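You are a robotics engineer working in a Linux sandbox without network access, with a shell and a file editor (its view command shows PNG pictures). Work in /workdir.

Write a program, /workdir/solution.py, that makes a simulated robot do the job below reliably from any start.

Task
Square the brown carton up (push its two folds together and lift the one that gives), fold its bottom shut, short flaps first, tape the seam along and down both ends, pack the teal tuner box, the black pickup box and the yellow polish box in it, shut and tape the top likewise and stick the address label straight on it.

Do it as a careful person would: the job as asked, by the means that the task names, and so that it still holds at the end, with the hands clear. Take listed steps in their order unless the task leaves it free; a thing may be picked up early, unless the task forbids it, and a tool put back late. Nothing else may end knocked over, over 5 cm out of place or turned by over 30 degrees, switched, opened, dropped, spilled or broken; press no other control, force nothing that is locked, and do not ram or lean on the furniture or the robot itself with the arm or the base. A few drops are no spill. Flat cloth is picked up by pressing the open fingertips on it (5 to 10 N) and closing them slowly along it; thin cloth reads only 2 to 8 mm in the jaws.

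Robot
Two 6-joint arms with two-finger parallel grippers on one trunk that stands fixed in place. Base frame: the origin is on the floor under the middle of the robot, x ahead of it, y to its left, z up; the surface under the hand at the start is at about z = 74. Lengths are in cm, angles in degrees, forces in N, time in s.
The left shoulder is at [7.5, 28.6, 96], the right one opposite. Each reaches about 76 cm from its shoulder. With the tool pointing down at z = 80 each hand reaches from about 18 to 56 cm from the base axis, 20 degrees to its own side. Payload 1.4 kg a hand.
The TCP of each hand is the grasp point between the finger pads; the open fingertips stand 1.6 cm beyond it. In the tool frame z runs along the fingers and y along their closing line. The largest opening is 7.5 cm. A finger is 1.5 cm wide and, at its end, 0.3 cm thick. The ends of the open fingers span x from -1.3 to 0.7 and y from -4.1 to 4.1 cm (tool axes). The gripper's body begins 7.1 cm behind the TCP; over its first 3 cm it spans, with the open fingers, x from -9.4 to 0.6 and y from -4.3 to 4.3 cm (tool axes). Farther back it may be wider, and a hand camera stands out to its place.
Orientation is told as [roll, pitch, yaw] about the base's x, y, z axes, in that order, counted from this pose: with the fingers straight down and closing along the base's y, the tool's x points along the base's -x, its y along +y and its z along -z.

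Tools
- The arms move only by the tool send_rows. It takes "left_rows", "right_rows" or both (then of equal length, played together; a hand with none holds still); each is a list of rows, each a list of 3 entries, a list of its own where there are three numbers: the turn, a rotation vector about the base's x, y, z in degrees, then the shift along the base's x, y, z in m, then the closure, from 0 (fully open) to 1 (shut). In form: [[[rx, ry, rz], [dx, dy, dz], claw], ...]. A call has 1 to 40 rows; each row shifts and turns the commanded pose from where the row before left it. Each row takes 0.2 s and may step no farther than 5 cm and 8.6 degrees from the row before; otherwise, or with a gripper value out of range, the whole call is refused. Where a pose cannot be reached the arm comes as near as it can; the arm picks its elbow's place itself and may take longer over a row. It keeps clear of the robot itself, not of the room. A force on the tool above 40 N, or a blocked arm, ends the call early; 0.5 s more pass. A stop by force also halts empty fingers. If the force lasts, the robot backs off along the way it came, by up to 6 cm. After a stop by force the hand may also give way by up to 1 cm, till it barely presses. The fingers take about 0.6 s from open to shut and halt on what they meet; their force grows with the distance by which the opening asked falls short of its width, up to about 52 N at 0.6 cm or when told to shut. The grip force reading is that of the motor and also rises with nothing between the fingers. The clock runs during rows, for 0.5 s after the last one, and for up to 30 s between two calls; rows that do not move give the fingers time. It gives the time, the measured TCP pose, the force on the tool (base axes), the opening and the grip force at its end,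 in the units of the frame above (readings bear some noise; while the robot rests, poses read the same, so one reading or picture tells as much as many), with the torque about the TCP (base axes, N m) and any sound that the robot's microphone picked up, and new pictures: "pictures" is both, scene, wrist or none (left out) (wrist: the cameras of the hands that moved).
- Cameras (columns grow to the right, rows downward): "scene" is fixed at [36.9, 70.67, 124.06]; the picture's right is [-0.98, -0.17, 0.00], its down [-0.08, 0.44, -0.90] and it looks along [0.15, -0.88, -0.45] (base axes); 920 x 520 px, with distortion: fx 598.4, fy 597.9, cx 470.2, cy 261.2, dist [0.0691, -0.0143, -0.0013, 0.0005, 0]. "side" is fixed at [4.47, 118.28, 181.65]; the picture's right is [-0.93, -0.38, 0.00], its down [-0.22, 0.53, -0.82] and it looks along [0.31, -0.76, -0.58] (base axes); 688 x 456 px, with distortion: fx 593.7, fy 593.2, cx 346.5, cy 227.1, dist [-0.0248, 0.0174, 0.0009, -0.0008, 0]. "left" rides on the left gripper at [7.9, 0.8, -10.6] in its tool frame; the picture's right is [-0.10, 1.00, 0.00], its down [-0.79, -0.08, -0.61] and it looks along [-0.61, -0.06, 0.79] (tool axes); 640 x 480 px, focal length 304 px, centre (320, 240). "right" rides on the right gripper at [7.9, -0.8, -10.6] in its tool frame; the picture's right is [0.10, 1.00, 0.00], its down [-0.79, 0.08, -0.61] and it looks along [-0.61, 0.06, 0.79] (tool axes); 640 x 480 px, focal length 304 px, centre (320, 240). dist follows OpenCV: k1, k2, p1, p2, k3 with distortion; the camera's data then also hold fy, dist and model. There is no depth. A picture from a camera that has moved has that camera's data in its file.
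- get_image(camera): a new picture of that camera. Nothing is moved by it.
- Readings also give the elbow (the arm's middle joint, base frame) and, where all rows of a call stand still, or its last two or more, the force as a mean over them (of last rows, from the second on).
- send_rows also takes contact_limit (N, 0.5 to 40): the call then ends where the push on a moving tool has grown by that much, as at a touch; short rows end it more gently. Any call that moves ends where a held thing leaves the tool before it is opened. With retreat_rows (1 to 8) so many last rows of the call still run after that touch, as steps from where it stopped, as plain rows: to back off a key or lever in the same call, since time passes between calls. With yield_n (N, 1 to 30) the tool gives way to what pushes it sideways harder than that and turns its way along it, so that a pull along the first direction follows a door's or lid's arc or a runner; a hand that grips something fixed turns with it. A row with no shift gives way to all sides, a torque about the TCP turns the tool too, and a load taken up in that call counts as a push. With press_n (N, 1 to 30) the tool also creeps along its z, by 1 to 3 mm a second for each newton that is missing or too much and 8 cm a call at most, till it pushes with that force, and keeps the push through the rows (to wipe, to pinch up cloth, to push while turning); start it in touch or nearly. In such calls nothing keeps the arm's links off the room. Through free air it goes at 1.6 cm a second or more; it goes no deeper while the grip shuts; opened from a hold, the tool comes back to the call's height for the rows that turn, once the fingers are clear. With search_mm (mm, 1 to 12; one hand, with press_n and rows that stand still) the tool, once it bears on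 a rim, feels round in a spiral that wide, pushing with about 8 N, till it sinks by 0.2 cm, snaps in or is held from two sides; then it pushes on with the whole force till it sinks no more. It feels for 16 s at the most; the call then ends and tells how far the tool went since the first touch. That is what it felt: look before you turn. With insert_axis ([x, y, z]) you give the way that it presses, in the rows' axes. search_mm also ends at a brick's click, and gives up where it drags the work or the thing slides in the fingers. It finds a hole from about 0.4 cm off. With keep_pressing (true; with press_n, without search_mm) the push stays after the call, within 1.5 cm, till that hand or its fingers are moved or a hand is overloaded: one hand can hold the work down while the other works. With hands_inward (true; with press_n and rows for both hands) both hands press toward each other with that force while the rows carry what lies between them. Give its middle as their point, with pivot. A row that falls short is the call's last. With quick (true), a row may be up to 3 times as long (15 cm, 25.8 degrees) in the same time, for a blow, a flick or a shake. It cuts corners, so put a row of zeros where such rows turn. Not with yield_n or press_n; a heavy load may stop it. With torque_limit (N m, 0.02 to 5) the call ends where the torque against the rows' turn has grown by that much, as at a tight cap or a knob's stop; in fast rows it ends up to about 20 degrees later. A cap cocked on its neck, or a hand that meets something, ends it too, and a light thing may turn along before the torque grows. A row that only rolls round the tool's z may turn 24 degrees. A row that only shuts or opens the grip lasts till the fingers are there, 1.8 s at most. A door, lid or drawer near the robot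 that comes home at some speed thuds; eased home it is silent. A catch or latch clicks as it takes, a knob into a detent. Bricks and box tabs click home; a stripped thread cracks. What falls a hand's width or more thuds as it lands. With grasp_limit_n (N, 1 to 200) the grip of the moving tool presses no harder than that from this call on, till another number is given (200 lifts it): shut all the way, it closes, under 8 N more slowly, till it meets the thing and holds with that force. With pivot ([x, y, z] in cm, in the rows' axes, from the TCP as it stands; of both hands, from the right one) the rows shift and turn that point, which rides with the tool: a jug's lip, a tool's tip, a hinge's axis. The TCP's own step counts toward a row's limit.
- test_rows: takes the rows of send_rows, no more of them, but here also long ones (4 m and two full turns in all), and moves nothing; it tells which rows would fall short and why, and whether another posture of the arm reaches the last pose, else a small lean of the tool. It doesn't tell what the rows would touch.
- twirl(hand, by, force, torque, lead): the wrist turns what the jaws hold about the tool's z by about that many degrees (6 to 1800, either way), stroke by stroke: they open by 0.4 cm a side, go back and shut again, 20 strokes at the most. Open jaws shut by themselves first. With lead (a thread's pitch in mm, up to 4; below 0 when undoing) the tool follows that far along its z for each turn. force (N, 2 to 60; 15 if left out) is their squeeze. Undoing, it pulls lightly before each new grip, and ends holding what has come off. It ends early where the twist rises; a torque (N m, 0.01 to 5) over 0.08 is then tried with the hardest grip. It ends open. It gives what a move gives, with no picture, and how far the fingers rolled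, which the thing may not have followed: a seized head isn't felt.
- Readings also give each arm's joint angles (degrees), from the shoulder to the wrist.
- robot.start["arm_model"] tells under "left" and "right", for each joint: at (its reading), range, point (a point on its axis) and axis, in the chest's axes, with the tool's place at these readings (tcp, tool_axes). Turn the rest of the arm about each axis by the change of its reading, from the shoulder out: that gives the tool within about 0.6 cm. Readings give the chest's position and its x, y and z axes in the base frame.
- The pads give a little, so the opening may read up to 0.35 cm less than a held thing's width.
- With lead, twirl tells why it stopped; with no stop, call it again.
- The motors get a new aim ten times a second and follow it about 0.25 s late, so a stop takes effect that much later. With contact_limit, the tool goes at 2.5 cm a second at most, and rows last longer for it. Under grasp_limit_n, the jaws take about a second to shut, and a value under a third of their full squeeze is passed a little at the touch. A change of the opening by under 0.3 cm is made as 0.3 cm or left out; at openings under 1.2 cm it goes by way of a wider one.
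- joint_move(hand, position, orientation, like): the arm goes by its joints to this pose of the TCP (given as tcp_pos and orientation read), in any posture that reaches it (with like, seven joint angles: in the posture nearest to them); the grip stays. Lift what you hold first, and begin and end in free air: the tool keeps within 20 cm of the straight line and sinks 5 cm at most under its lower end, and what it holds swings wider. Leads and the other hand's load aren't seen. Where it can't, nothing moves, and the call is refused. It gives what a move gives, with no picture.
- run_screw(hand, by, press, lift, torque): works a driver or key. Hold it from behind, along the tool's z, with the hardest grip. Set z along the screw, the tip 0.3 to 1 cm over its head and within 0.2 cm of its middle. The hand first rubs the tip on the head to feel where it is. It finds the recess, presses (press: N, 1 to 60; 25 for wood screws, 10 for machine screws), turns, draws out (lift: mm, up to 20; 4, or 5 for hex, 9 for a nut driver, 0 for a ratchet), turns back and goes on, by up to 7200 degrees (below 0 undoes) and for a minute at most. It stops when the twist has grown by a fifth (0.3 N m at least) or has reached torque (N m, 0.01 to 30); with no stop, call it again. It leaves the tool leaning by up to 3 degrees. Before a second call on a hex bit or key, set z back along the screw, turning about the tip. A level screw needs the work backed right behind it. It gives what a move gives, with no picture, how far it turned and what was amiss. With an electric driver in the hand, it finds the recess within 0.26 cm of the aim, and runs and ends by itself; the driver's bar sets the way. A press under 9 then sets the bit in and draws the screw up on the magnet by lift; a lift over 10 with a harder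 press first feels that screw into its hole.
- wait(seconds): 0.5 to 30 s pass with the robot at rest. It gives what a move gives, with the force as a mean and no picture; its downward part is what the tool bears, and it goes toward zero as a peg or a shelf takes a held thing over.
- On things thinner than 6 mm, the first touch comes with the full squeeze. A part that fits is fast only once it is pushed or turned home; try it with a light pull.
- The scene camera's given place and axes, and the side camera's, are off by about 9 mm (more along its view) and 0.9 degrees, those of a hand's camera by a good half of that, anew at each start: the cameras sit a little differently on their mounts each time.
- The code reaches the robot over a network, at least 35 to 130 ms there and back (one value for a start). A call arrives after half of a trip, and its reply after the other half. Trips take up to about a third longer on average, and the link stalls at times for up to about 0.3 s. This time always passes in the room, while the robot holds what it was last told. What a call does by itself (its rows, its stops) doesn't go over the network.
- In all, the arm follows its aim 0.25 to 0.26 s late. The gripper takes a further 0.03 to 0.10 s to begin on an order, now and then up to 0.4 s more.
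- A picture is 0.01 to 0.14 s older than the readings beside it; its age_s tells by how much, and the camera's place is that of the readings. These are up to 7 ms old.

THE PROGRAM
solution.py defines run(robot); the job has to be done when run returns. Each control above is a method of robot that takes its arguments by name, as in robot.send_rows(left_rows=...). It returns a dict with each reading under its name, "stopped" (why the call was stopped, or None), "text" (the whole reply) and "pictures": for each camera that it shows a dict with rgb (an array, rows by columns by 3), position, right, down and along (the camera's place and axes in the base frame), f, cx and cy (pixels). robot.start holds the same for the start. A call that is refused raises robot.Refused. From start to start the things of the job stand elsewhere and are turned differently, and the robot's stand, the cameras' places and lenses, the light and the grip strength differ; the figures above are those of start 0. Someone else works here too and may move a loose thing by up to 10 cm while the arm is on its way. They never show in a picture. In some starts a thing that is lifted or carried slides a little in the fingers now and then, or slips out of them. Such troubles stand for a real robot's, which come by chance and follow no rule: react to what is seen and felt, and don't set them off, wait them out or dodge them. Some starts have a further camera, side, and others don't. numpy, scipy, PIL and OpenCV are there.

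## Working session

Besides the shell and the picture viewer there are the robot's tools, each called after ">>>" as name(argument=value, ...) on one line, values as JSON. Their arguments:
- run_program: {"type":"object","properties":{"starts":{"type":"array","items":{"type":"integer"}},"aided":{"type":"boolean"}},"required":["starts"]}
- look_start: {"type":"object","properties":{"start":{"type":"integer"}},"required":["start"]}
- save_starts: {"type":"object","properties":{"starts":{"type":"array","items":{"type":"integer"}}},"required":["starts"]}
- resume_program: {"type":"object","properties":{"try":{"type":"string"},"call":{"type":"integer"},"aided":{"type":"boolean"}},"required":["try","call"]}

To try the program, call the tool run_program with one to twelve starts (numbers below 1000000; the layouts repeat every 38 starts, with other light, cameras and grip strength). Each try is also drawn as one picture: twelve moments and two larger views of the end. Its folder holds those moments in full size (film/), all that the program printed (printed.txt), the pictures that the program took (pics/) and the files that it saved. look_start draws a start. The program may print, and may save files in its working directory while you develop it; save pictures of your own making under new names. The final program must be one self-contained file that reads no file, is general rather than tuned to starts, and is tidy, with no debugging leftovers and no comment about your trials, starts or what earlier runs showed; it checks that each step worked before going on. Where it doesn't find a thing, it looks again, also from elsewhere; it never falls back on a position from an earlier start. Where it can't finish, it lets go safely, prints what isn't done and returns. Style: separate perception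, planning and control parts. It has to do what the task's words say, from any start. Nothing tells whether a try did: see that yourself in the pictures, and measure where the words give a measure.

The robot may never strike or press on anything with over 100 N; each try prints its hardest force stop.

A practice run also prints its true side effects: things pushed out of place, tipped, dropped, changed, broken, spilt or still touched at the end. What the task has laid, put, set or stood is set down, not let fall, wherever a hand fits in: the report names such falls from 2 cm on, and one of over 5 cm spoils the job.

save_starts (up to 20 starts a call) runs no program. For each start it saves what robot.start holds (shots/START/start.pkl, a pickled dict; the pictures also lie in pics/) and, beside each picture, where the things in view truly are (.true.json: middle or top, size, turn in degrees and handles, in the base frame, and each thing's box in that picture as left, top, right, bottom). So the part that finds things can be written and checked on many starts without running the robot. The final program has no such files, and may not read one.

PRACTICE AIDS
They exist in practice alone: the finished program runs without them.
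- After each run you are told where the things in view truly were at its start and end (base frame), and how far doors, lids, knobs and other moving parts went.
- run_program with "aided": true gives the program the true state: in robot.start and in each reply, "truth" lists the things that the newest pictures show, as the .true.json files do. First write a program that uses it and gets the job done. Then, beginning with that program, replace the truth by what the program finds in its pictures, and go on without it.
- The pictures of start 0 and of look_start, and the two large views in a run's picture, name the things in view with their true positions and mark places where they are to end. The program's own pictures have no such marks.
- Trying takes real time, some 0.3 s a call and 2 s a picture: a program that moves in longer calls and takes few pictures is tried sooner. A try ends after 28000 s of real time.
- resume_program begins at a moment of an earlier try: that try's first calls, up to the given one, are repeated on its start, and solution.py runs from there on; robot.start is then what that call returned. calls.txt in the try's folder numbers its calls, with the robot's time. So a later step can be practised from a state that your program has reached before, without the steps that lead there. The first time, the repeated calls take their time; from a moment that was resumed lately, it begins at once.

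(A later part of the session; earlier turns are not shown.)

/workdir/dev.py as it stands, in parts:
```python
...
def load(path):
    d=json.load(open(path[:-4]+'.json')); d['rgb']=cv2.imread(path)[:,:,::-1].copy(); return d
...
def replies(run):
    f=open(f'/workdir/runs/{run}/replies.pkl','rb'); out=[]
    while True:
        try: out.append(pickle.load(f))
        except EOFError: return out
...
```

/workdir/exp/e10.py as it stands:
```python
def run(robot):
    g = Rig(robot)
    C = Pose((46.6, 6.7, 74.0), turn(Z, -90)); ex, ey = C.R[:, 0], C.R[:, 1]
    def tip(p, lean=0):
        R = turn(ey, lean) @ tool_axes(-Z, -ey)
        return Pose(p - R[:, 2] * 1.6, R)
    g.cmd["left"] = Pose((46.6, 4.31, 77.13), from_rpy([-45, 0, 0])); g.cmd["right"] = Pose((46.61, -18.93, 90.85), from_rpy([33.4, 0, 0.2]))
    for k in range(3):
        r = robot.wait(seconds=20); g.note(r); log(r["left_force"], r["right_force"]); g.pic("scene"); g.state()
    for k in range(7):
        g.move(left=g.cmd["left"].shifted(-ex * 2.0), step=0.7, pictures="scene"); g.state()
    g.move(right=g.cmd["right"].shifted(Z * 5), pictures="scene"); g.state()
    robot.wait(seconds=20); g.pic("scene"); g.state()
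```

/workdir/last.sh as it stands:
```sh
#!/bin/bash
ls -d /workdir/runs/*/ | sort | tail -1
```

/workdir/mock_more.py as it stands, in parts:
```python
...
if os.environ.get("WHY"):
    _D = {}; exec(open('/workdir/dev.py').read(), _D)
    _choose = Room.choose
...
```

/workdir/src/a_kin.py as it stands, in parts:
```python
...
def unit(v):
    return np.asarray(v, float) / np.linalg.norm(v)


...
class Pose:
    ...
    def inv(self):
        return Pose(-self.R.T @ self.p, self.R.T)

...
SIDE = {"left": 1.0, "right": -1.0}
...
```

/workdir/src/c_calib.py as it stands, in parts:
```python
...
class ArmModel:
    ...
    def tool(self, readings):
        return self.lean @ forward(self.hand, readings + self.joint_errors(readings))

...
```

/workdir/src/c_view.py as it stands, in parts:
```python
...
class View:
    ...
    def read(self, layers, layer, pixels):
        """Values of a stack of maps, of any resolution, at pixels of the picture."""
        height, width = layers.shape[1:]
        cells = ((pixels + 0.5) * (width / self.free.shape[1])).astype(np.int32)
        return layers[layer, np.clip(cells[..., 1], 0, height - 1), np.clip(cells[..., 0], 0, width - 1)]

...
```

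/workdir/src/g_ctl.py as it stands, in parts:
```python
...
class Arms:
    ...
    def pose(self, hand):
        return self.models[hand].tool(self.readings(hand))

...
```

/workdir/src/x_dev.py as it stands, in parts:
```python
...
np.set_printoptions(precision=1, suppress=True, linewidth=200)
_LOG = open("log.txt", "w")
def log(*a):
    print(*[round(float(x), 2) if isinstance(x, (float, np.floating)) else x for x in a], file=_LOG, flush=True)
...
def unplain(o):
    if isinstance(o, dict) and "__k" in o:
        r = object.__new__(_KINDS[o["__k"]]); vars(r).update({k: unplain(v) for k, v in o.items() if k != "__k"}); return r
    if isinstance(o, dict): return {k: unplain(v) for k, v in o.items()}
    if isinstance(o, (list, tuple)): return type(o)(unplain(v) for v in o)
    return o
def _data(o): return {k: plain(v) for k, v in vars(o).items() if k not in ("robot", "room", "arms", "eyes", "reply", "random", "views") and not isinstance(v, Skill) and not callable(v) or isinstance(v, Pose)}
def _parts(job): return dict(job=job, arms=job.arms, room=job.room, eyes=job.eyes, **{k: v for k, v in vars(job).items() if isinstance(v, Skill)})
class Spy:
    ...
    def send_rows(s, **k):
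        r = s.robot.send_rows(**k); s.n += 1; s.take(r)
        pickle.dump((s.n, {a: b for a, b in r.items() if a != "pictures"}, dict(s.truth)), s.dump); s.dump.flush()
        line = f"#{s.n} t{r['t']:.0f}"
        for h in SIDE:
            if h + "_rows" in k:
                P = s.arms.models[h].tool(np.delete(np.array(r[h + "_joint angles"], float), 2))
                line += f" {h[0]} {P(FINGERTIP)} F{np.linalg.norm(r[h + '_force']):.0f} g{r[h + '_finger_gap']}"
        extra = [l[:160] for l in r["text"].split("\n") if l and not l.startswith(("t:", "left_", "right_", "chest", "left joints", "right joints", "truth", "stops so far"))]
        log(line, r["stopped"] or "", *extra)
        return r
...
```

>>> run_program(starts=[2,3,6,14], aided=true)

```text
start 2: the program ran to its end; ended at 100 s after 63 calls; force stops 0; side effects: post carton is still touched; post carton right is still touched; post carton left is still touched; picture: runs/070_start2/film.png
truly, at the start (base frame, cm): brown carton middle [44.7, 11.1, 74.2], turned -72.0 degrees; teal tuner box middle [53.8, -23.6, 76.0], turned 1.0 degrees; brown carton inside top [40.4, 9.8, 82.3], turned -72.0 degrees; black pickup box middle [32.4, -31.9, 75.7], turned 95.0 degrees; yellow polish box middle [50.9, -33.5, 75.7], turned 101.0 degrees; address label middle [69.5, -28.2, 81.5], turned -77.0 degrees; brown carton left bottom flap middle [35.4, 11.3, 74.8], turned to 0.0 degrees (shut 90.0, open 0.0); brown carton front bottom flap middle [36.0, 8.4, 74.2], turned to 0.0 degrees (shut 90.0, open 0.0); grey bar magnet middle [37.5, 48.5, 74.4], turned -90.0 degrees; brown carton left wall middle [43.8, 14.0, 74.8], turned to 2.0 degrees (shut 90.0, open 0.0);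 grey bar magnet middle [42.5, 48.5, 74.4], turned -90.0 degrees; brown carton back bottom flap middle [40.8, -6.9, 75.1], turned to 0.0 degrees (shut 90.0, open 0.0); brown carton left top flap middle [52.1, 16.6, 74.8], turned to 0.0 degrees (shut 90.0, open 0.0); wound coil middle [49.0, 48.0, 74.7], turned -90.0 degrees; red tape gun middle [52.5, 33.5, 76.9], turned 5.0 degrees; brown carton back wall middle [49.5, -4.1, 75.1], turned to 178.0 degrees (shut 90.0, open 0.0)
truly, at the end (base frame, cm): brown carton middle [44.5, 11.9, 74.2], turned -73.0 degrees; teal tuner box middle [53.8, -23.6, 76.0], turned 1.0 degrees; brown carton inside top [40.2, 10.5, 82.4], turned -73.0 degrees; black pickup box middle [32.4, -31.9, 75.7], turned 95.0 degrees; yellow polish box middle [50.9, -33.5, 75.7], turned 101.0 degrees; address label middle [69.5, -28.2, 81.5], turned -77.0 degrees; brown carton right wall middle [49.8, -5.1, 78.6], turned to 33.7 degrees (shut 90.0, open 0.0); brown carton left wall middle [43.2, 16.1, 79.0], turned to 33.7 degrees (shut 90.0, open 0.0); brown carton back wall middle [48.4, -0.8, 83.4], turned to 146.3 degrees (shut 90.0, open 0.0); brown carton left top flap middle [51.5, 18.7, 79.0], turned to 0.0 degrees (shut 90.0, open 0.0); brown carton right top flap middle [58.1, -2.5, 78.6], turned to -0.0 degrees (shut 90.0, open 0.0); brown carton right bottom flap middle [41.4, -7.7, 78.6], turned to -0.0 degrees (shut 90.0, open 0.0); brown carton back top flap middle [57.1, 1.9, 83.4], turned to 0.0 degrees (shut 90.0, open 0.0); brown carton left bottom flap middle [34.8, 13.5, 79.0], turned to 0.0 degrees (shut 90.0, open 0.0); brown carton back bottom flap middle [39.7, -3.6, 83.4], turned to 0.0 degrees (shut 90.0, open 0.0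); brown carton front top flap middle [53.2, 14.6, 74.2], turned to 0.0 degrees (shut 90.0, open 0.0)
truly, parts that move: brown carton left bottom flap turns from 90 (shut) to 0 (open) degrees: 0 at the start, 0 to 0 on the way, 0 at the end; brown carton front bottom flap turns from 90 (shut) to 0 (open) degrees: 0 at the start, 0 to 0 on the way, 0 at the end; brown carton left wall turns from 90 (shut) to 0 (open) degrees: 2 at the start, 2 to 33.7 on the way, 33.7 at the end; brown carton back bottom flap turns from 90 (shut) to 0 (open) degrees: 0 at the start, 0 to 0 on the way, 0 at the end; brown carton left top flap turns from 90 (shut) to 0 (open) degrees: 0 at the start, 0 to 0 on the way, 0 at the end; brown carton back wall turns from 90 (shut) to 0 (open) degrees: 178 at the start, 146.3 to 178 on the way, 146.3 at the end; brown carton front top flap turns from 90 (shut) to 0 (open) degrees: 0 at the start, 0 to 0 on the way, 0 at the end; brown carton back top flap turns from 90 (shut) to 0 (open) degrees: 0 at the start, 0 to 0 on the way, 0 at the end
trouble in square_up a place is out of the right arm's reach

start 3: the program ran to its end; ended at 233 s after 114 calls; force stops 0; side effects: post carton back bottom is still touched; picture: runs/070_start3/film.png
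truly, at the start (base frame, cm): brown carton middle [54.1, 8.7, 74.2], turned -106.0 degrees; teal tuner box middle [48.1, -24.9, 76.0], turned -80.0 degrees; brown carton inside top [49.8, 9.9, 82.3], turned -106.0 degrees; black pickup box middle [39.2, -25.2, 75.7], turned -81.0 degrees; yellow polish box middle [40.2, -35.7, 75.7], turned -173.0 degrees; address label middle [59.9, -34.5, 81.5], turned -70.0 degrees; brown carton back bottom flap middle [40.8, -4.1, 75.1], turned to 0.0 degrees (shut 90.0, open 0.0); brown carton right bottom flap middle [40.3, -7.1, 74.5], turned to -0.0 degrees (shut 90.0, open 0.0); brown carton front bottom flap middle [45.3, 11.3, 74.2], turned to 0.0 degrees (shut 90.0, open 0.0); brown carton left bottom flap middle [46.5, 14.0, 74.8], turned to 0.0 degrees (shut 90.0, open 0.0); brown carton back wall middle [49.5, -6.7, 75.1], turned to 178.0 degrees (shut 90.0, open 0.0); brown carton left wall middle [54.9, 11.6, 74.8], turned to 2.0 degrees (shut 90.0, open 0.0); brown carton back top flap middle [58.3, -9.3, 75.1], turned to 0.0 degrees (shut 90.0, open 0.0); brown carton front top flap middle [62.8, 6.1, 74.2], turned to 0.0 degrees (shut 90.0, open 0.0); brown carton left top flap middle [63.3, 9.1, 74.8], turned to 0.0 degrees (shut 90.0, open 0.0); label feeder middle [62.4, -33.6, 77.7], turned -70.0 degrees
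truly, at the end (base frame, cm): brown carton middle [37.1, 12.4, 87.1], turned -143.0 degrees; teal tuner box middle [48.1, -25.0, 76.0], turned -80.0 degrees; brown carton inside top [41.1, 6.8, 93.4], turned -143.0 degrees; black pickup box middle [39.2, -25.2, 75.7], turned -81.0 degrees; yellow polish box middle [40.2, -35.7, 75.7], turned -173.0 degrees; address label middle [59.9, -34.5, 81.5], turned -70.0 degrees; brown carton right bottom flap middle [35.1, 2.3, 93.5], turned to 88.3 degrees (shut 90.0, open 0.0); brown carton right wall middle [32.6, -0.9, 88.7], turned to 87.5 degrees (shut 90.0, open 0.0); brown carton back bottom flap middle [43.6, 2.0, 99.0], turned to 24.2 degrees (shut 90.0, open 0.0); brown carton back wall middle [46.0, -0.8, 90.9], turned to 92.5 degrees (shut 90.0, open 0.0); brown carton right top flap middle [34.0, -2.3, 80.2], turned to 0.0 degrees (shut 90.0, open 0.0); brown carton back top flap middle [47.5, -2.4, 82.1], turned to -1.3 degrees (shut 90.0, open 0.0); brown carton front bottom flap middle [35.6, 14.1, 96.0], turned to -1.3 degrees (shut 90.0, open 0.0); brown carton left bottom flap middle [46.3, 11.2, 94.6], turned to 78.1 degrees (shut 90.0, open 0.0); brown carton left wall middle [50.5, 12.5, 89.4], turned to 87.5 degrees (shut 90.0, open 0.0); brown carton front top flap middle [38.5, 11.0, 78.2], turned to -1.7 degrees (shut 90.0, open 0.0)
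truly, parts that move: brown carton back bottom flap turns from 90 (shut) to 0 (open) degrees: 0 at the start, -1.5 to 33.4 on the way, 24.2 at the end; brown carton right bottom flap turns from 90 (shut) to 0 (open) degrees: -0 at the start, -0 to 103.2 on the way, 88.3 at the end; brown carton front bottom flap turns from 90 (shut) to 0 (open) degrees: 0 at the start, -1.5 to 1.5 on the way, -1.3 at the end; brown carton left bottom flap turns from 90 (shut) to 0 (open) degrees: 0 at the start, 0 to 93.8 on the way, 78.1 at the end; brown carton back wall turns from 90 (shut) to 0 (open) degrees: 178 at the start, 45.5 to 178 on the way, 92.5 at the end; brown carton left wall turns from 90 (shut) to 0 (open) degrees: 2 at the start, 2 to 134.5 on the way, 87.5 at the end; brown carton back top flap turns from 90 (shut) to 0 (open) degrees: 0 at the start, -4.1 to 1.4 on the way, -1.3 at the end; brown carton front top flap turns from 90 (shut) to 0 (open) degrees: 0 at the start, -4.4 to 5.3 on the way, -1.7 at the end
trouble in fold the carton is not as it should be

start 6: the program ran to its end; ended at 172 s after 87 calls; force stops 0; side effects: none; picture: runs/070_start6/film.png
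truly, at the start (base frame, cm): brown carton middle [45.8, 9.6, 74.2], turned -83.0 degrees; teal tuner box middle [44.3, -23.6, 76.0], turned -79.0 degrees; brown carton inside top [41.3, 9.0, 82.3], turned -83.0 degrees; black pickup box middle [35.3, -26.2, 75.7], turned 91.0 degrees; yellow polish box middle [56.2, -25.9, 75.7], turned 113.0 degrees; address label middle [69.1, -29.3, 81.5], turned -78.0 degrees; brown carton front bottom flap middle [36.7, 8.5, 74.2], turned to 0.0 degrees (shut 90.0, open 0.0); brown carton left bottom flap middle [36.7, 11.5, 74.8], turned to 0.0 degrees (shut 90.0, open 0.0); brown carton back bottom flap middle [38.5, -7.4, 75.1], turned to 0.0 degrees (shut 90.0, open 0.0); brown carton right bottom flap middle [39.3, -10.3, 74.5], turned to -0.0 degrees (shut 90.0, open 0.0); brown carton left wall middle [45.4, 12.5, 74.8], turned to 2.0 degrees (shut 90.0, open 0.0); brown carton back wall middle [47.6, -6.3, 75.1], turned to 178.0 degrees (shut 90.0, open 0.0); brown carton left top flap middle [54.1, 13.5, 74.8], turned to 0.0 degrees (shut 90.0, open 0.0); brown carton front top flap middle [54.8, 10.6, 74.2], turned to 0.0 degrees (shut 90.0, open 0.0); brown carton back top flap middle [56.7, -5.3, 75.1], turned to 0.0 degrees (shut 90.0, open 0.0); red tape gun middle [49.6, 30.9, 76.9], turned 2.0 degrees
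truly, at the end (base frame, cm): brown carton middle [46.1, 2.5, 74.2], turned -88.0 degrees; teal tuner box middle [44.3, -23.6, 76.0], turned -79.0 degrees; brown carton inside top [41.7, 2.3, 82.3], turned -88.0 degrees; black pickup box middle [35.3, -26.2, 75.7], turned 91.0 degrees; yellow polish box middle [56.2, -25.9, 75.7], turned 113.0 degrees; address label middle [69.1, -29.3, 81.5], turned -78.0 degrees; brown carton back bottom flap middle [37.2, -2.6, 89.8], turned to 0.0 degrees (shut 90.0, open 0.0); brown carton back wall middle [46.3, -2.3, 89.8], turned to 107.6 degrees (shut 90.0, open 0.0); brown carton left bottom flap middle [37.1, 11.0, 82.1], turned to 0.0 degrees (shut 90.0, open 0.0); brown carton right bottom flap middle [37.9, -11.4, 81.9], turned to -0.0 degrees (shut 90.0, open 0.0); brown carton left wall middle [45.8, 11.3, 82.1], turned to 72.4 degrees (shut 90.0, open 0.0); brown carton right wall middle [46.6, -11.1, 81.9], turned to 72.4 degrees (shut 90.0, open 0.0); brown carton back top flap middle [55.4, -2.0, 89.9], turned to -0.8 degrees (shut 90.0, open 0.0); brown carton front bottom flap middle [37.0, 2.2, 74.2], turned to 0.9 degrees (shut 90.0, open 0.0); brown carton left top flap middle [54.6, 11.5, 82.0], turned to 1.2 degrees (shut 90.0, open 0.0); brown carton right top flap middle [55.4, -10.7, 81.9], turned to -0.0 degrees (shut 90.0, open 0.0)
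truly, parts that move: brown carton front bottom flap turns from 90 (shut) to 0 (open) degrees: 0 at the start, 0 to 2.8 on the way, 0.9 at the end; brown carton left bottom flap turns from 90 (shut) to 0 (open) degrees: 0 at the start, 0 to 0 on the way, 0 at the end; brown carton back bottom flap turns from 90 (shut) to 0 (open) degrees: 0 at the start, 0 to 0 on the way, 0 at the end; brown carton right bottom flap turns from 90 (shut) to 0 (open) degrees: -0 at the start, -0 to -0 on the way, -0 at the end; brown carton left wall turns from 90 (shut) to 0 (open) degrees: 2 at the start, 2 to 129.3 on the way, 72.4 at the end; brown carton back wall turns from 90 (shut) to 0 (open) degrees: 178 at the start, 50.7 to 178 on the way, 107.6 at the end; brown carton left top flap turns from 90 (shut) to 0 (open) degrees: 0 at the start, 0 to 4.6 on the way, 1.2 at the end; brown carton front top flap turns from 90 (shut) to 0 (open) degrees: 0 at the start, 0 to 0.4 on the way, 0.4 at the end
trouble in stand_up the carton is not as it should be

start 14: the program ran to its end; ended at 123 s after 77 calls; force stops 0; side effects: none; picture: runs/070_start14/film.png
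truly, at the start (base frame, cm): brown carton middle [47.8, 10.9, 74.2], turned -115.0 degrees; teal tuner box middle [43.5, -26.5, 76.0], turned -91.0 degrees; brown carton inside top [43.8, 12.8, 82.3], turned -115.0 degrees; black pickup box middle [33.6, -26.1, 75.7], turned -97.0 degrees; yellow polish box middle [52.6, -26.4, 75.7], turned 72.0 degrees; address label middle [63.3, -31.3, 81.5], turned -107.0 degrees; brown carton right wall middle [39.7, -6.3, 74.5], turned to 2.0 degrees (shut 90.0, open 0.0); brown carton back bottom flap middle [32.7, 0.3, 75.1], turned to 0.0 degrees (shut 90.0, open 0.0); brown carton front bottom flap middle [39.5, 14.8, 74.2], turned to 0.0 degrees (shut 90.0, open 0.0); brown carton left bottom flap middle [41.2, 17.3, 74.8], turned to 0.0 degrees (shut 90.0, open 0.0); brown carton right top flap middle [47.6, -10.1, 74.5], turned to -0.0 degrees (shut 90.0, open 0.0); brown carton back wall middle [41.0, -3.6, 75.1], turned to 178.0 degrees (shut 90.0, open 0.0); brown carton right bottom flap middle [31.8, -2.6, 74.5], turned to -0.0 degrees (shut 90.0, open 0.0); brown carton back top flap middle [49.2, -7.5, 75.1], turned to 0.0 degrees (shut 90.0, open 0.0); brown carton left wall middle [49.1, 13.6, 74.8], turned to 2.0 degrees (shut 90.0, open 0.0); brown carton front top flap middle [56.1, 7.0, 74.2], turned to 0.0 degrees (shut 90.0, open 0.0)
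truly, at the end (base frame, cm): brown carton middle [47.8, 10.9, 74.2], turned -115.0 degrees; teal tuner box middle [43.5, -26.5, 76.0], turned -91.0 degrees; brown carton inside top [43.8, 12.8, 82.3], turned -115.0 degrees; black pickup box middle [33.6, -26.1, 75.7], turned -97.0 degrees; yellow polish box middle [52.6, -26.4, 75.7], turned 72.0 degrees; address label middle [63.3, -31.3, 81.5], turned -107.0 degrees; brown carton right wall middle [39.7, -6.3, 74.5], turned to 2.0 degrees (shut 90.0, open 0.0); brown carton back wall middle [41.0, -3.6, 75.1], turned to 178.0 degrees (shut 90.0, open 0.0); brown carton right bottom flap middle [31.8, -2.6, 74.5], turned to -0.0 degrees (shut 90.0, open 0.0); brown carton right top flap middle [47.6, -10.1, 74.5], turned to -0.0 degrees (shut 90.0, open 0.0); brown carton back bottom flap middle [32.7, 0.3, 75.1], turned to 0.0 degrees (shut 90.0, open 0.0); brown carton back top flap middle [49.2, -7.5, 75.1], turned to 0.0 degrees (shut 90.0, open 0.0); brown carton front bottom flap middle [39.5, 14.8, 74.2], turned to 0.0 degrees (shut 90.0, open 0.0); brown carton left bottom flap middle [41.2, 17.3, 74.8], turned to 0.0 degrees (shut 90.0, open 0.0); brown carton left wall middle [49.1, 13.6, 74.8], turned to 2.0 degrees (shut 90.0, open 0.0); brown carton front top flap middle [56.1, 7.0, 74.2], turned to 0.0 degrees (shut 90.0, open 0.0)
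truly, parts that move: brown carton right wall turns from 90 (shut) to 0 (open) degrees: 2 at the start, 2 to 2 on the way, 2 at the end; brown carton back bottom flap turns from 90 (shut) to 0 (open) degrees: 0 at the start, 0 to 0 on the way, 0 at the end; brown carton front bottom flap turns from 90 (shut) to 0 (open) degrees: 0 at the start, 0 to 0 on the way, 0 at the end; brown carton left bottom flap turns from 90 (shut) to 0 (open) degrees: 0 at the start, 0 to 0 on the way, 0 at the end; brown carton right top flap turns from 90 (shut) to 0 (open) degrees: -0 at the start, -0 to -0 on the way, -0 at the end; brown carton back wall turns from 90 (shut) to 0 (open) degrees: 178 at the start, 178 to 178 on the way, 178 at the end; brown carton right bottom flap turns from 90 (shut) to 0 (open) degrees: -0 at the start, -0 to -0 on the way, -0 at the end; brown carton back top flap turns from 90 (shut) to 0 (open) degrees: 0 at the start, 0 to 0 on the way, 0 at the end
trouble in square_up it does not stay in its place
```

```bash
cd /workdir; cat l.sh; for s in 2 3 6 14; do echo "--- $s"; sed -n '/== square_up/,$p' runs/070_start$s/log.txt | cut -c1-170 | grep -v "^#" ; done; grep -h "note\|offset" runs/070_start14/log.txt | head -8
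```

```text
#!/bin/bash
# compact log: l.sh [width] [B|T]
sed 's/ B \[[^]]*\]//; s/  */ /g; s/\[ /[/g; s/ tip / /; s/\. / /g; s/\.\]/]/g; s/ carton / C /; s/ gap / g/' $(/workdir/last.sh)log.txt | cut -c1-${1:-130}
--- 2
== square_up from call 52 cpu 18
   note brown carton [44.9 11.5] -72 err [0.1 0.2] -0.5
   spread 36.47
   TRUE [46.6  5.7 78.8] 107.5 up 90 wall 33.7 B [0, 0, 0, 0] T [0, 0, 0, 0]
!! TROUBLE a place is out of the right arm's reach ['square_up:2184', 'square:1841', 'go:1828', 'move:1607', 'play:1571', 'commands_for:1560']
   TRUE [46.6  5.7 78.8] 107.5 up 90 wall 33.7 B [0, 0, 0, 0] T [0, 0, 0, 0]
--- 3
== square_up from call 52 cpu 19
   note brown carton [54.4  8.8] -106 err [ 0.3 -0.1] -0.3
   note brown carton [54.2  8.6] -106 err [ 0.1 -0.3] 0.1
   note brown carton [54.1  8.4] -106 err [ 0.  -0.4] -0.1
   spread 36.21
   TRUE [52.3  3.8 78.8] 72.6 up 90 wall 33.4 B [0, 0, 0, 0] T [0, 0, 0, 0]
   SEEN [48.5 -6.3 82.3] 68.9 shear 0 agree 0.13 views 2 cpu 1.28
   TRUE [48.4 -6.2 82.4] 68.3 up 90 wall 89.6 B [0, 0, 1, 0] T [0, 0, 0, 0]
== stand_up from call 79 cpu 28
   carry [48.5 -6.3] 69 -> [42.5  2. ] 39 goal [42.5  2. ] 38 cpu 0.71
   SEEN [42.8  2.2 87.2] 37.9 shear 3 agree 0.2 views 2 cpu 1.17
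   TRUE [42.8  2.3 87.1] 38.0 up 180 wall 86.4 B [0, 0, 1, 0] T [0, 0, 0, 1]
== fold from call 89 cpu 32
   after short_flaps [ 0.1  0.1 -0.2] [-0.1  0.1 -0.2]
   TRUE [42.5  2.1 87.1] 38.0 up 180 wall 87.6 B [93, 94, -2, -2] T [0, 0, 0, 1]
   SEEN [42.3  2.3 87.2] 36.9 shear 3 agree 0.2 views 1 cpu 0.45
   TRUE [42.5  2.1 87.1] 38.0 up 180 wall 87.6 B [93, 94, -2, -2] T [0, 0, 0, 1]
   after far_flap [-0.1 -0.1 -0. ] [-0.4  1.6 -0. ]
   TRUE [41.6  6.6 89.1] 36.6 up 167 wall 87.4 B [74, 88, -1, 18] T [0, 0, -4, -1]
   SEEN [42.2  4.8 87.2] 46.0 shear 12 agree 0.02 views 1 cpu 0.54
   TRUE [41.7  6.9 89.4] 38.8 up 165 wall 87.4 B [75, 88, -1, 19] T [0, 0, -4, -1]
   SEEN [39.8  8.6 87.2] 38.0 shear 3 agree 0.01 views 2 cpu 1.91
   TRUE [41.6  6.3 89.2] 37.6 up 166 wall 87.5 B [77, 88, -1, 23] T [0, 0, -3, -1]
!! TROUBLE the carton is not as it should be ['fold:2191', 'shut:1939', 'g:2278', 'long_flaps:1974', 'standing:1807', 'inspect:1789']
   TRUE [41.6  6.  89. ] 37.3 up 166 wall 87.5 B [78, 88, -1, 24] T [0, 0, -2, -1]
--- 6
== square_up from call 52 cpu 18
   note brown carton [45.9  9.7] -84 err [0.1 0.2] -0.7
   spread 36.35
   TRUE [46.3  4.1 78.6] 95.7 up 90 wall 32.1 B [0, 0, 0, 0] T [0, 0, 0, 0]
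   SEEN [47.  -3.3 82.3] 92.4 shear 6 agree 0.25 views 2 cpu 1.34
   TRUE [47.  -3.3 82.3] 92.3 up 90 wall 82.9 B [0, 0, 1, 0] T [1, 0, 0, -1]
== stand_up from call 71 cpu 21
   carry [47.  -2.5] 92 -> [41.  1.] 38 goal [41.  1.] 38 cpu 0.94
   SEEN [42.3 -2.1 87.2] 33.6 shear -10 agree -0.0 views 2 cpu 0.98
   TRUE [46.2 -0.  82. ] 92.3 up 90 wall 72.4 B [0, 0, 1, 0] T [1, 0, 0, -1]
   SEEN [38.5  1.2 87.2] 0.5 shear 0 agree 0.02 views 4 cpu 3.78
   TRUE [46.2 -0.  82. ] 92.3 up 90 wall 72.4 B [0, 0, 1, 0] T [1, 0, 0, -1]
!! TROUBLE the carton is not as it should be ['stand_up:2187', 'stand_up:1899', 'standing:1807', 'inspect:1789']
   TRUE [46.2 -0.  82. ] 92.3 up 90 wall 72.4 B [0, 0, 1, 0] T [1, 0, 0, -1]
--- 14
== square_up from call 52 cpu 18
   note brown carton [48.1 10.6] -116 err [ 0.4 -0.4] -0.7
   note brown carton [47.9 11. ] -115 err [0.2 0. ] 0.1
   note brown carton [48.2 10.6] -116 err [ 0.5 -0.4] -1.2
   agree [22. 81.]
   agree [26. 90.]
   agree [ 7. 89.]
   agree [ 3. 80.]
   agree [10. 87.]
   agree [ 5. 79.]
   agree [ 8. 63.]
   note brown carton [47.8 11.1] -115 err [0.2 0.1] 0.2
!! TROUBLE it does not stay in its place ['square_up:2184', 'square:1825', 'approach:1854']
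   TRUE [44.2  3.8 74.6] 64.5 up 90 wall 2.0 B [0, 0, 0, 0] T [0, 0, 0, 0]
   note brown carton [47.8 10.9] -115 err [-0.  0.] -0.2
   note tape gun [47.2 33.3] -1 err [-0.2  0. ] -0.5
   note address label [ 63.1 -31.1] -17 err [-0.2  0.2] 0.1
   note teal tuner box [ 43.4 -26.5] 89 err [-0.1  0. ] -0.2
   note black pickup box [ 33.5 -26. ] 83 err [-0.1  0.1] 0.1
   note yellow polish box [ 52.4 -26.2] 73 err [-0.2  0.2] 0.8
   offset [-0.1  0.1  0. ] table [ 27.2 -44. ] [array([ 0. ,  0.7, -0.2,  1.4,  0. ,  1.5]), array([ 0. ,  0.5,  0.1,  1. , -0.3,  0.7])]
   note brown carton [48.1 10.6] -116 err [ 0.4 -0.4] -0.7
```

```bash
cd /workdir; cat > lg.sh <<'E'
#!/bin/bash
# lg.sh RUN START FROM [TO] : part of a log, compact
sed -n "/$3/,/${4:-XXXX}/p" /workdir/runs/$1_start$2/log.txt | sed 's/  */ /g; s/\[ /[/g; s/\. / /g; s/\.\]/]/g' | cut -c1-${W:-150}
E
cat > q.sh <<'E'
#!/bin/bash
# q.sh RUN [FROM] : logs of all starts of a run without the move lines
for d in /workdir/runs/$1_start*; do echo "--- ${d##*start}"; sed -n "/${2:-== square_up}/,/${3:-XXXX}/p" $d/log.txt | grep -v "^#" | grep -v "${X:-zzzz}" | sed 's/  */ /g; s/\[ /[/g; s/\. / /g; s/\.\]/]/g' | cut -c1-${W:-150}; done
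E
chmod +x lg.sh q.sh; ./lg.sh 070 3 "== fold" "after far" | grep -v TRUE; echo; ./lg.sh 070 6 "spread" "SEEN .42"; ls runs/070_start3 runs/070_start3/film
```

```text
== fold from call 89 cpu 32
#90 t185 l [50.3 10.3 103.1] F4 g4.0 
#91 t187 r [32.1 -1.7 102.4] F4 g3.8 
#92 t188 l [50.4 10.2 99.4] F7 g4.0 r [32.2 -1.6 99.1] F1 g3.8 
#93 t189 r [32.1 -1.7 98.9] F4 g3.8 
#94 t193 l [44 5.4 94.6] F5 g4.0 r [36.3 1.1 91.9] F7 g1.47 
#95 t196 l [45.1 5.9 99.2] F4 g7.49 
#96 t197 l [45.1 6 99 ] F5 g7.49 
#97 t200 l [41.8 3.8 92.2] F4 g7.49 
#98 t202 l [41.9 3.9 92 ] F5 g7.49 r [32 -2 101.5] F2 g1.51 
 after short_flaps [0.1 0.1 -0.2] [-0.1 0.1 -0.2]
#100 t205 r [36.9 -10.2 104 ] F3 g1.51 
 SEEN [42.3 2.3 87.2] 36.9 shear 3 agree 0.2 views 1 cpu 0.45
#102 t210 r [37 -11.7 100.4] F2 g3.01 
#103 t212 r [40.3 -9.4 98.3] F3 g3.01 
#104 t213 r [40.4 -9.4 98.2] F3 g0.28 
#105 t216 r [38.2 -6.6 97.2] F5 g0.28 
#106 t218 l [38.2 8.1 102.7] F2 g7.49 
#107 t221 r [36.4 -4.5 93.4] F13 g2.53 
#108 t224 r [37.2 -4.3 96.5] F4 g0.6 
 after far_flap [-0.1 -0.1 -0 ] [-0.4 1.6 -0 ]

 spread 36.35
 TRUE [46.3 4.1 78.6] 95.7 up 90 wall 32.1 B [0, 0, 0, 0] T [0, 0, 0, 0]
#64 t112 l [46.2 11.8 75.8] F2 g0.0 r [46.5 0.7 89 ] F8 g7.49 
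#65 t115 l [44.8 26.7 91.1] F2 g0.0 r [47.2 -0.5 89 ] F3 g7.49 
#66 t121 r [48.3 -4.2 90.1] F6 g7.5 
#67 t122 r [48.7 -6.4 95.3] F5 g7.5 
#68 t124 l [41.3 13 100.9] F4 g0.0 
#70 t127 r [41.4 -9.7 100.8] F2 g7.5 
 SEEN [47 -3.3 82.3] 92.4 shear 6 agree 0.25 views 2 cpu 1.34
 TRUE [47 -3.3 82.3] 92.3 up 90 wall 82.9 B [0, 0, 1, 0] T [1, 0, 0, -1]
== stand_up from call 71 cpu 21
 carry [47 -2.5] 92 -> [41 1] 38 goal [41 1] 38 cpu 0.94
#72 t134 l [42.9 12.3 82 ] F2 g0.0 
#73 t137 r [44.2 -17.1 81 ] F3 g0.0 
#74 t138 l [43.1 9.7 82.2] F4 g0.0 r [44.2 -14.7 81 ] F3 g0.0 
#75 t139 l [43 9.7 82.2] F2 g0.0 r [44.2 -14.8 81 ] F0 g0.0 
#76 t141 l [42.7 8.6 82.3] F6 g0.0 r [44.2 -14 81.3] F6 g0.0 
#77 t149 l [48.2 7.3 93.1] F3 g0.0 r [33.3 -5.8 92.8] F2 g0.0 
#78 t152 l [52.6 10.1 92 ] F8 g0.0 r [29.5 -7.9 90.8] F2 g0.0 
#79 t156 l [32.7 8.3 106.8] F4 g0.0 
#81 t160 r [35 -11.8 104.3] F4 g0.0 
 SEEN [42.3 -2.1 87.2] 33.6 shear -10 agree -0.0 views 2 cpu 0.98
runs/070_start3:
calls.txt
film
film.png
fold.pkl
log.txt
look_round.pkl
pics
printed.txt
replies.pkl
shots.pkl
solution.py
square_up.pkl
stand_up.pkl
world.pkl

runs/070_start3/film:
00_0s.png
01_19s.png
02_32s.png
03_52s.png
04_64s.png
05_104s.png
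06_118s.png
07_142s.png
08_163s.png
09_196s.png
10_213s.png
11_233s.png
```

View /workdir/runs/070_start6/film.png

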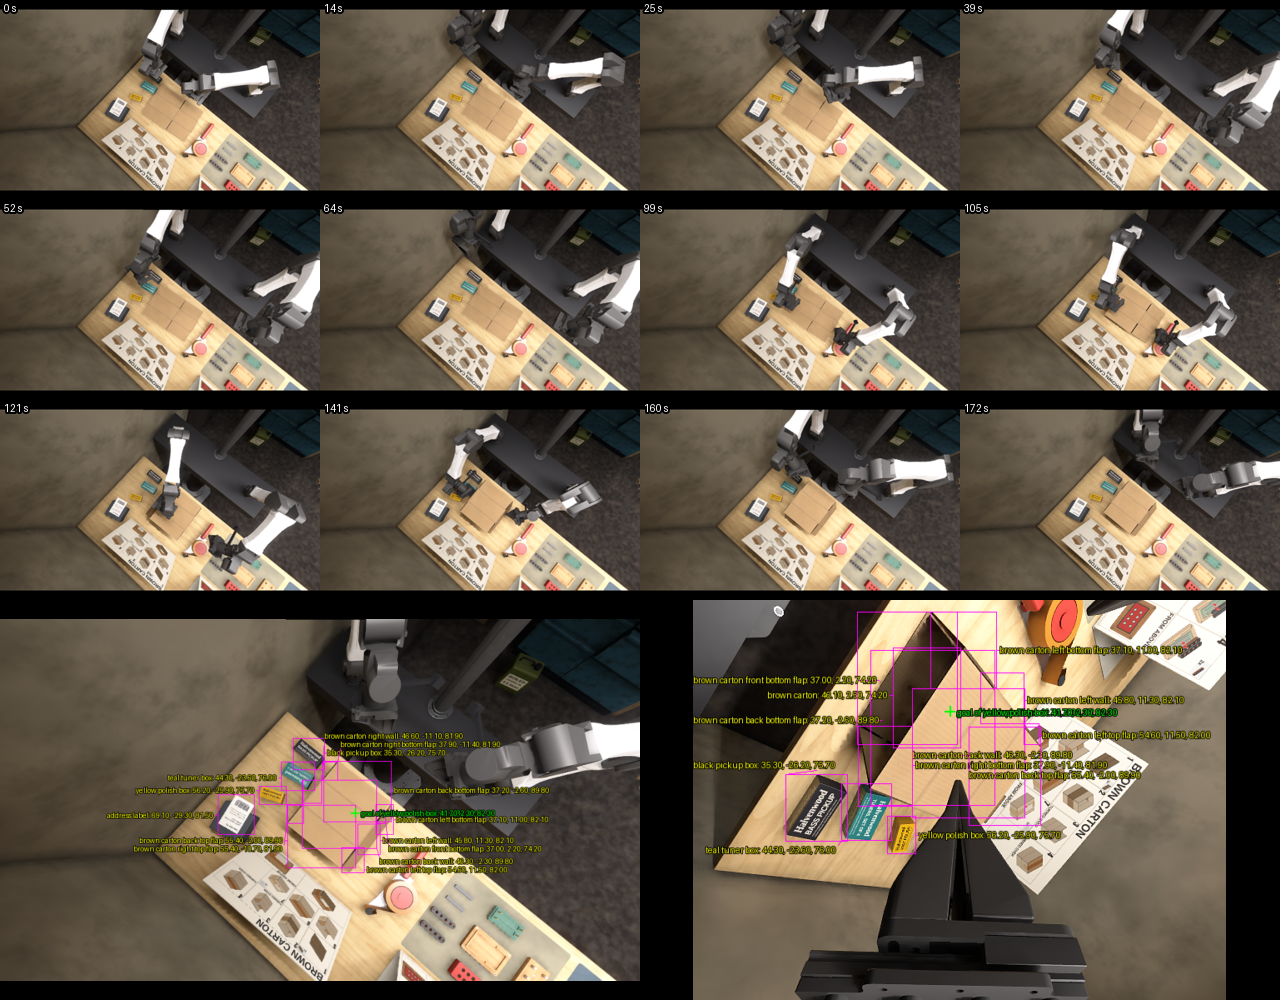

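```bash
cd /workdir; cat >> dev.py <<'E'
def state(run, step):
    G={}; exec(open('/workdir/src/x_dev.py').read().split('def _data')[0].replace('open("log.txt", "w")','None'), globals())
    return unplain(pickle.load(open(f'/workdir/runs/{run}/{step}.pkl','rb')))
def tools(run, step, n):
    M=state(run,step)['arms']['models']; r=[x for x in replies(run) if x[0]==n][0][1]
    return {h:M[h].tool(np.delete(np.array(r[h+'_joint angles'],float),2)) for h in SIDE}, r
E
python3 - <<'E'
exec(open('/workdir/dev.py').read())
for run,ns in (('070_start6',(75,76,77)),('070_start3',(82,83,84,85))):
    for n in ns:
        try: T,r=tools(run,'stand_up',n)
        except IndexError: continue
        c={h:T[h](0.7,0,1.6) for h in T}; d=unit(c['right']-c['left'])
        print(run,n,c['left'],c['right'],np.linalg.norm(c['right']-c['left']).round(2),'facing L',d@T['left'].R,'R',-d@T['right'].R, r['left_force'],r['right_force'])
for n in (104,105,106,107,108):
    T,r=tools('070_start3','fold',n); t=[x for x in replies('070_start3') if x[0]==n][0][2]
    K=state('070_start3','fold')['eyes']['carton']
    print(n,K.pose.inv()(T['right'].p),K.pose.R.T@T['right'].R[:,2],K.pose.R.T@T['right'].R[:,1],r['right_force'])
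E
```

```text
070_start6 75 [42.4  9.4 81.5] [ 43.3 -14.7  81.3] 24.1 facing L [ 0.3 -0.8  0.6] R [0.2 0.6 0.8] [-0.9, 1.6, 0.2] [-0.1, -0.2, 0.2]
070_start6 76 [42.   8.3 81.6] [ 43.2 -13.8  81.5] 22.15 facing L [ 0.3 -0.7  0.6] R [0.2 0.6 0.8] [-0.1, 6.0, 0.5] [-0.2, -6.0, -0.2]
070_start6 77 [47.6  7.6 92.5] [32.9 -5.  93.1] 19.27 facing L [ 0.3 -0.7  0.7] R [0.3 0.5 0.8] [2.3, 0.8, 1.7] [-0.9, -0.3, 1.8]
070_start3 82 [49.   6.4 81.4] [ 40.2 -15.9  81.4] 24.05 facing L [ 0.5 -0.6  0.6] R [0.4 0.5 0.8] [2.2, 0.2, -3.6] [0.0, -1.5, 2.3]
070_start3 83 [48.3  5.5 81.5] [ 40.4 -15.2  81.6] 22.16 facing L [ 0.5 -0.6  0.6] R [0.4 0.5 0.8] [1.5, 6.6, 1.9] [-3.7, -6.0, 1.4]
070_start3 84 [51.   9.5 91.4] [33.3 -4.  91.8] 22.29 facing L [ 0.5 -0.6  0.6] R [0.4 0.4 0.8] [5.6, 3.9, 1.5] [-6.1, -4.4, 4.4]
070_start3 85 [53.3 11.6 91.2] [30.7 -6.2 91.2] 28.75 facing L [ 0.5 -0.6  0.6] R [0.4 0.5 0.8] [-7.1, -3.1, 1.0] [2.8, 1.5, -0.6]
104 [-10.6  -7.6  11.4] [ 0.9 -0.  -0.4] [ 0.  1. -0.] [-1.0, -2.4, -1.2]
105 [-10.6  -3.8  10.3] [ 0.9 -0.3 -0.3] [ 0.   0.8 -0.6] [0.8, -0.4, 4.6]
106 [-10.6  -3.7  10.3] [ 0.9 -0.2 -0.3] [ 0.   0.8 -0.6] [-0.2, -0.2, 5.2]
107 [-10.8  -1.    6.5] [ 0.9 -0.3 -0.3] [ 0.   0.7 -0.7] [-1.3, -5.1, 12.4]
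108 [-10.   -1.5   9.6] [ 0.9 -0.2 -0.3] [ 0.   0.8 -0.6] [-1.2, 2.2, 3.3]
```

```bash
cd /workdir; cat crop.py mont.py; python3 mont.py pics/m.png 2 640 runs/070_start3/film/09_196s.png runs/070_start3/film/10_213s.png runs/070_start3/film/11_233s.png runs/070_start6/film/09_141s.png; ls runs/070_start3/pics | tail -22 | tr '\n' ' '
```

```text
#!/usr/bin/env python3
# crop.py cols width x0 y0 x1 y1 files...
import sys, cv2, numpy as np
cols,w,x0,y0,x1,y1=map(int,sys.argv[1:7]); ims=[]
for f in sys.argv[7:]:
    im=cv2.imread(f)[y0:y1,x0:x1]; im=cv2.resize(im,(w,int(w*im.shape[0]/im.shape[1])),interpolation=cv2.INTER_AREA)
    cv2.putText(im,f.split('/')[-1][:-4],(3,12),0,0.4,(0,255,0),1); ims.append(im)
h=max(i.shape[0] for i in ims); M=np.zeros((h*((len(ims)+cols-1)//cols),w*cols,3),np.uint8)
for k,i in enumerate(ims): M[k//cols*h:k//cols*h+i.shape[0],k%cols*w:k%cols*w+w]=i
cv2.imwrite('/workdir/pics/m.png',M)
#!/usr/bin/env python3
import sys
from PIL import Image, ImageDraw
# usage: mont.py out cols width files...
out,cols,w=sys.argv[1],int(sys.argv[2]),int(sys.argv[3]); fs=sys.argv[4:]
ims=[Image.open(f).convert('RGB') for f in fs]
ims=[im.resize((w,int(im.height*w/im.width)),Image.LANCZOS) for im in ims]
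h=max(im.height for im in ims); rows=(len(ims)+cols-1)//cols
M=Image.new('RGB',(w*cols,h*rows))
for k,(im,f) in enumerate(zip(ims,fs)):
    ImageDraw.Draw(im).text((4,4),f.split('/')[-1][:-4],fill=(0,255,0))
    M.paste(im,((k%cols)*w,(k//cols)*h))
M.save(out)
085_scene.json 085_scene.png 093_left.json 093_left.png 096_right.json 096_right.png 106_left.json 106_left.png 109_right.json 109_right.png 121_scene.json 121_scene.png 123_right.json 123_right.png 132_scene.json 132_scene.png 134_left.json 134_left.png 136_left.json 136_left.png 137_scene.json 137_scene.png 
```

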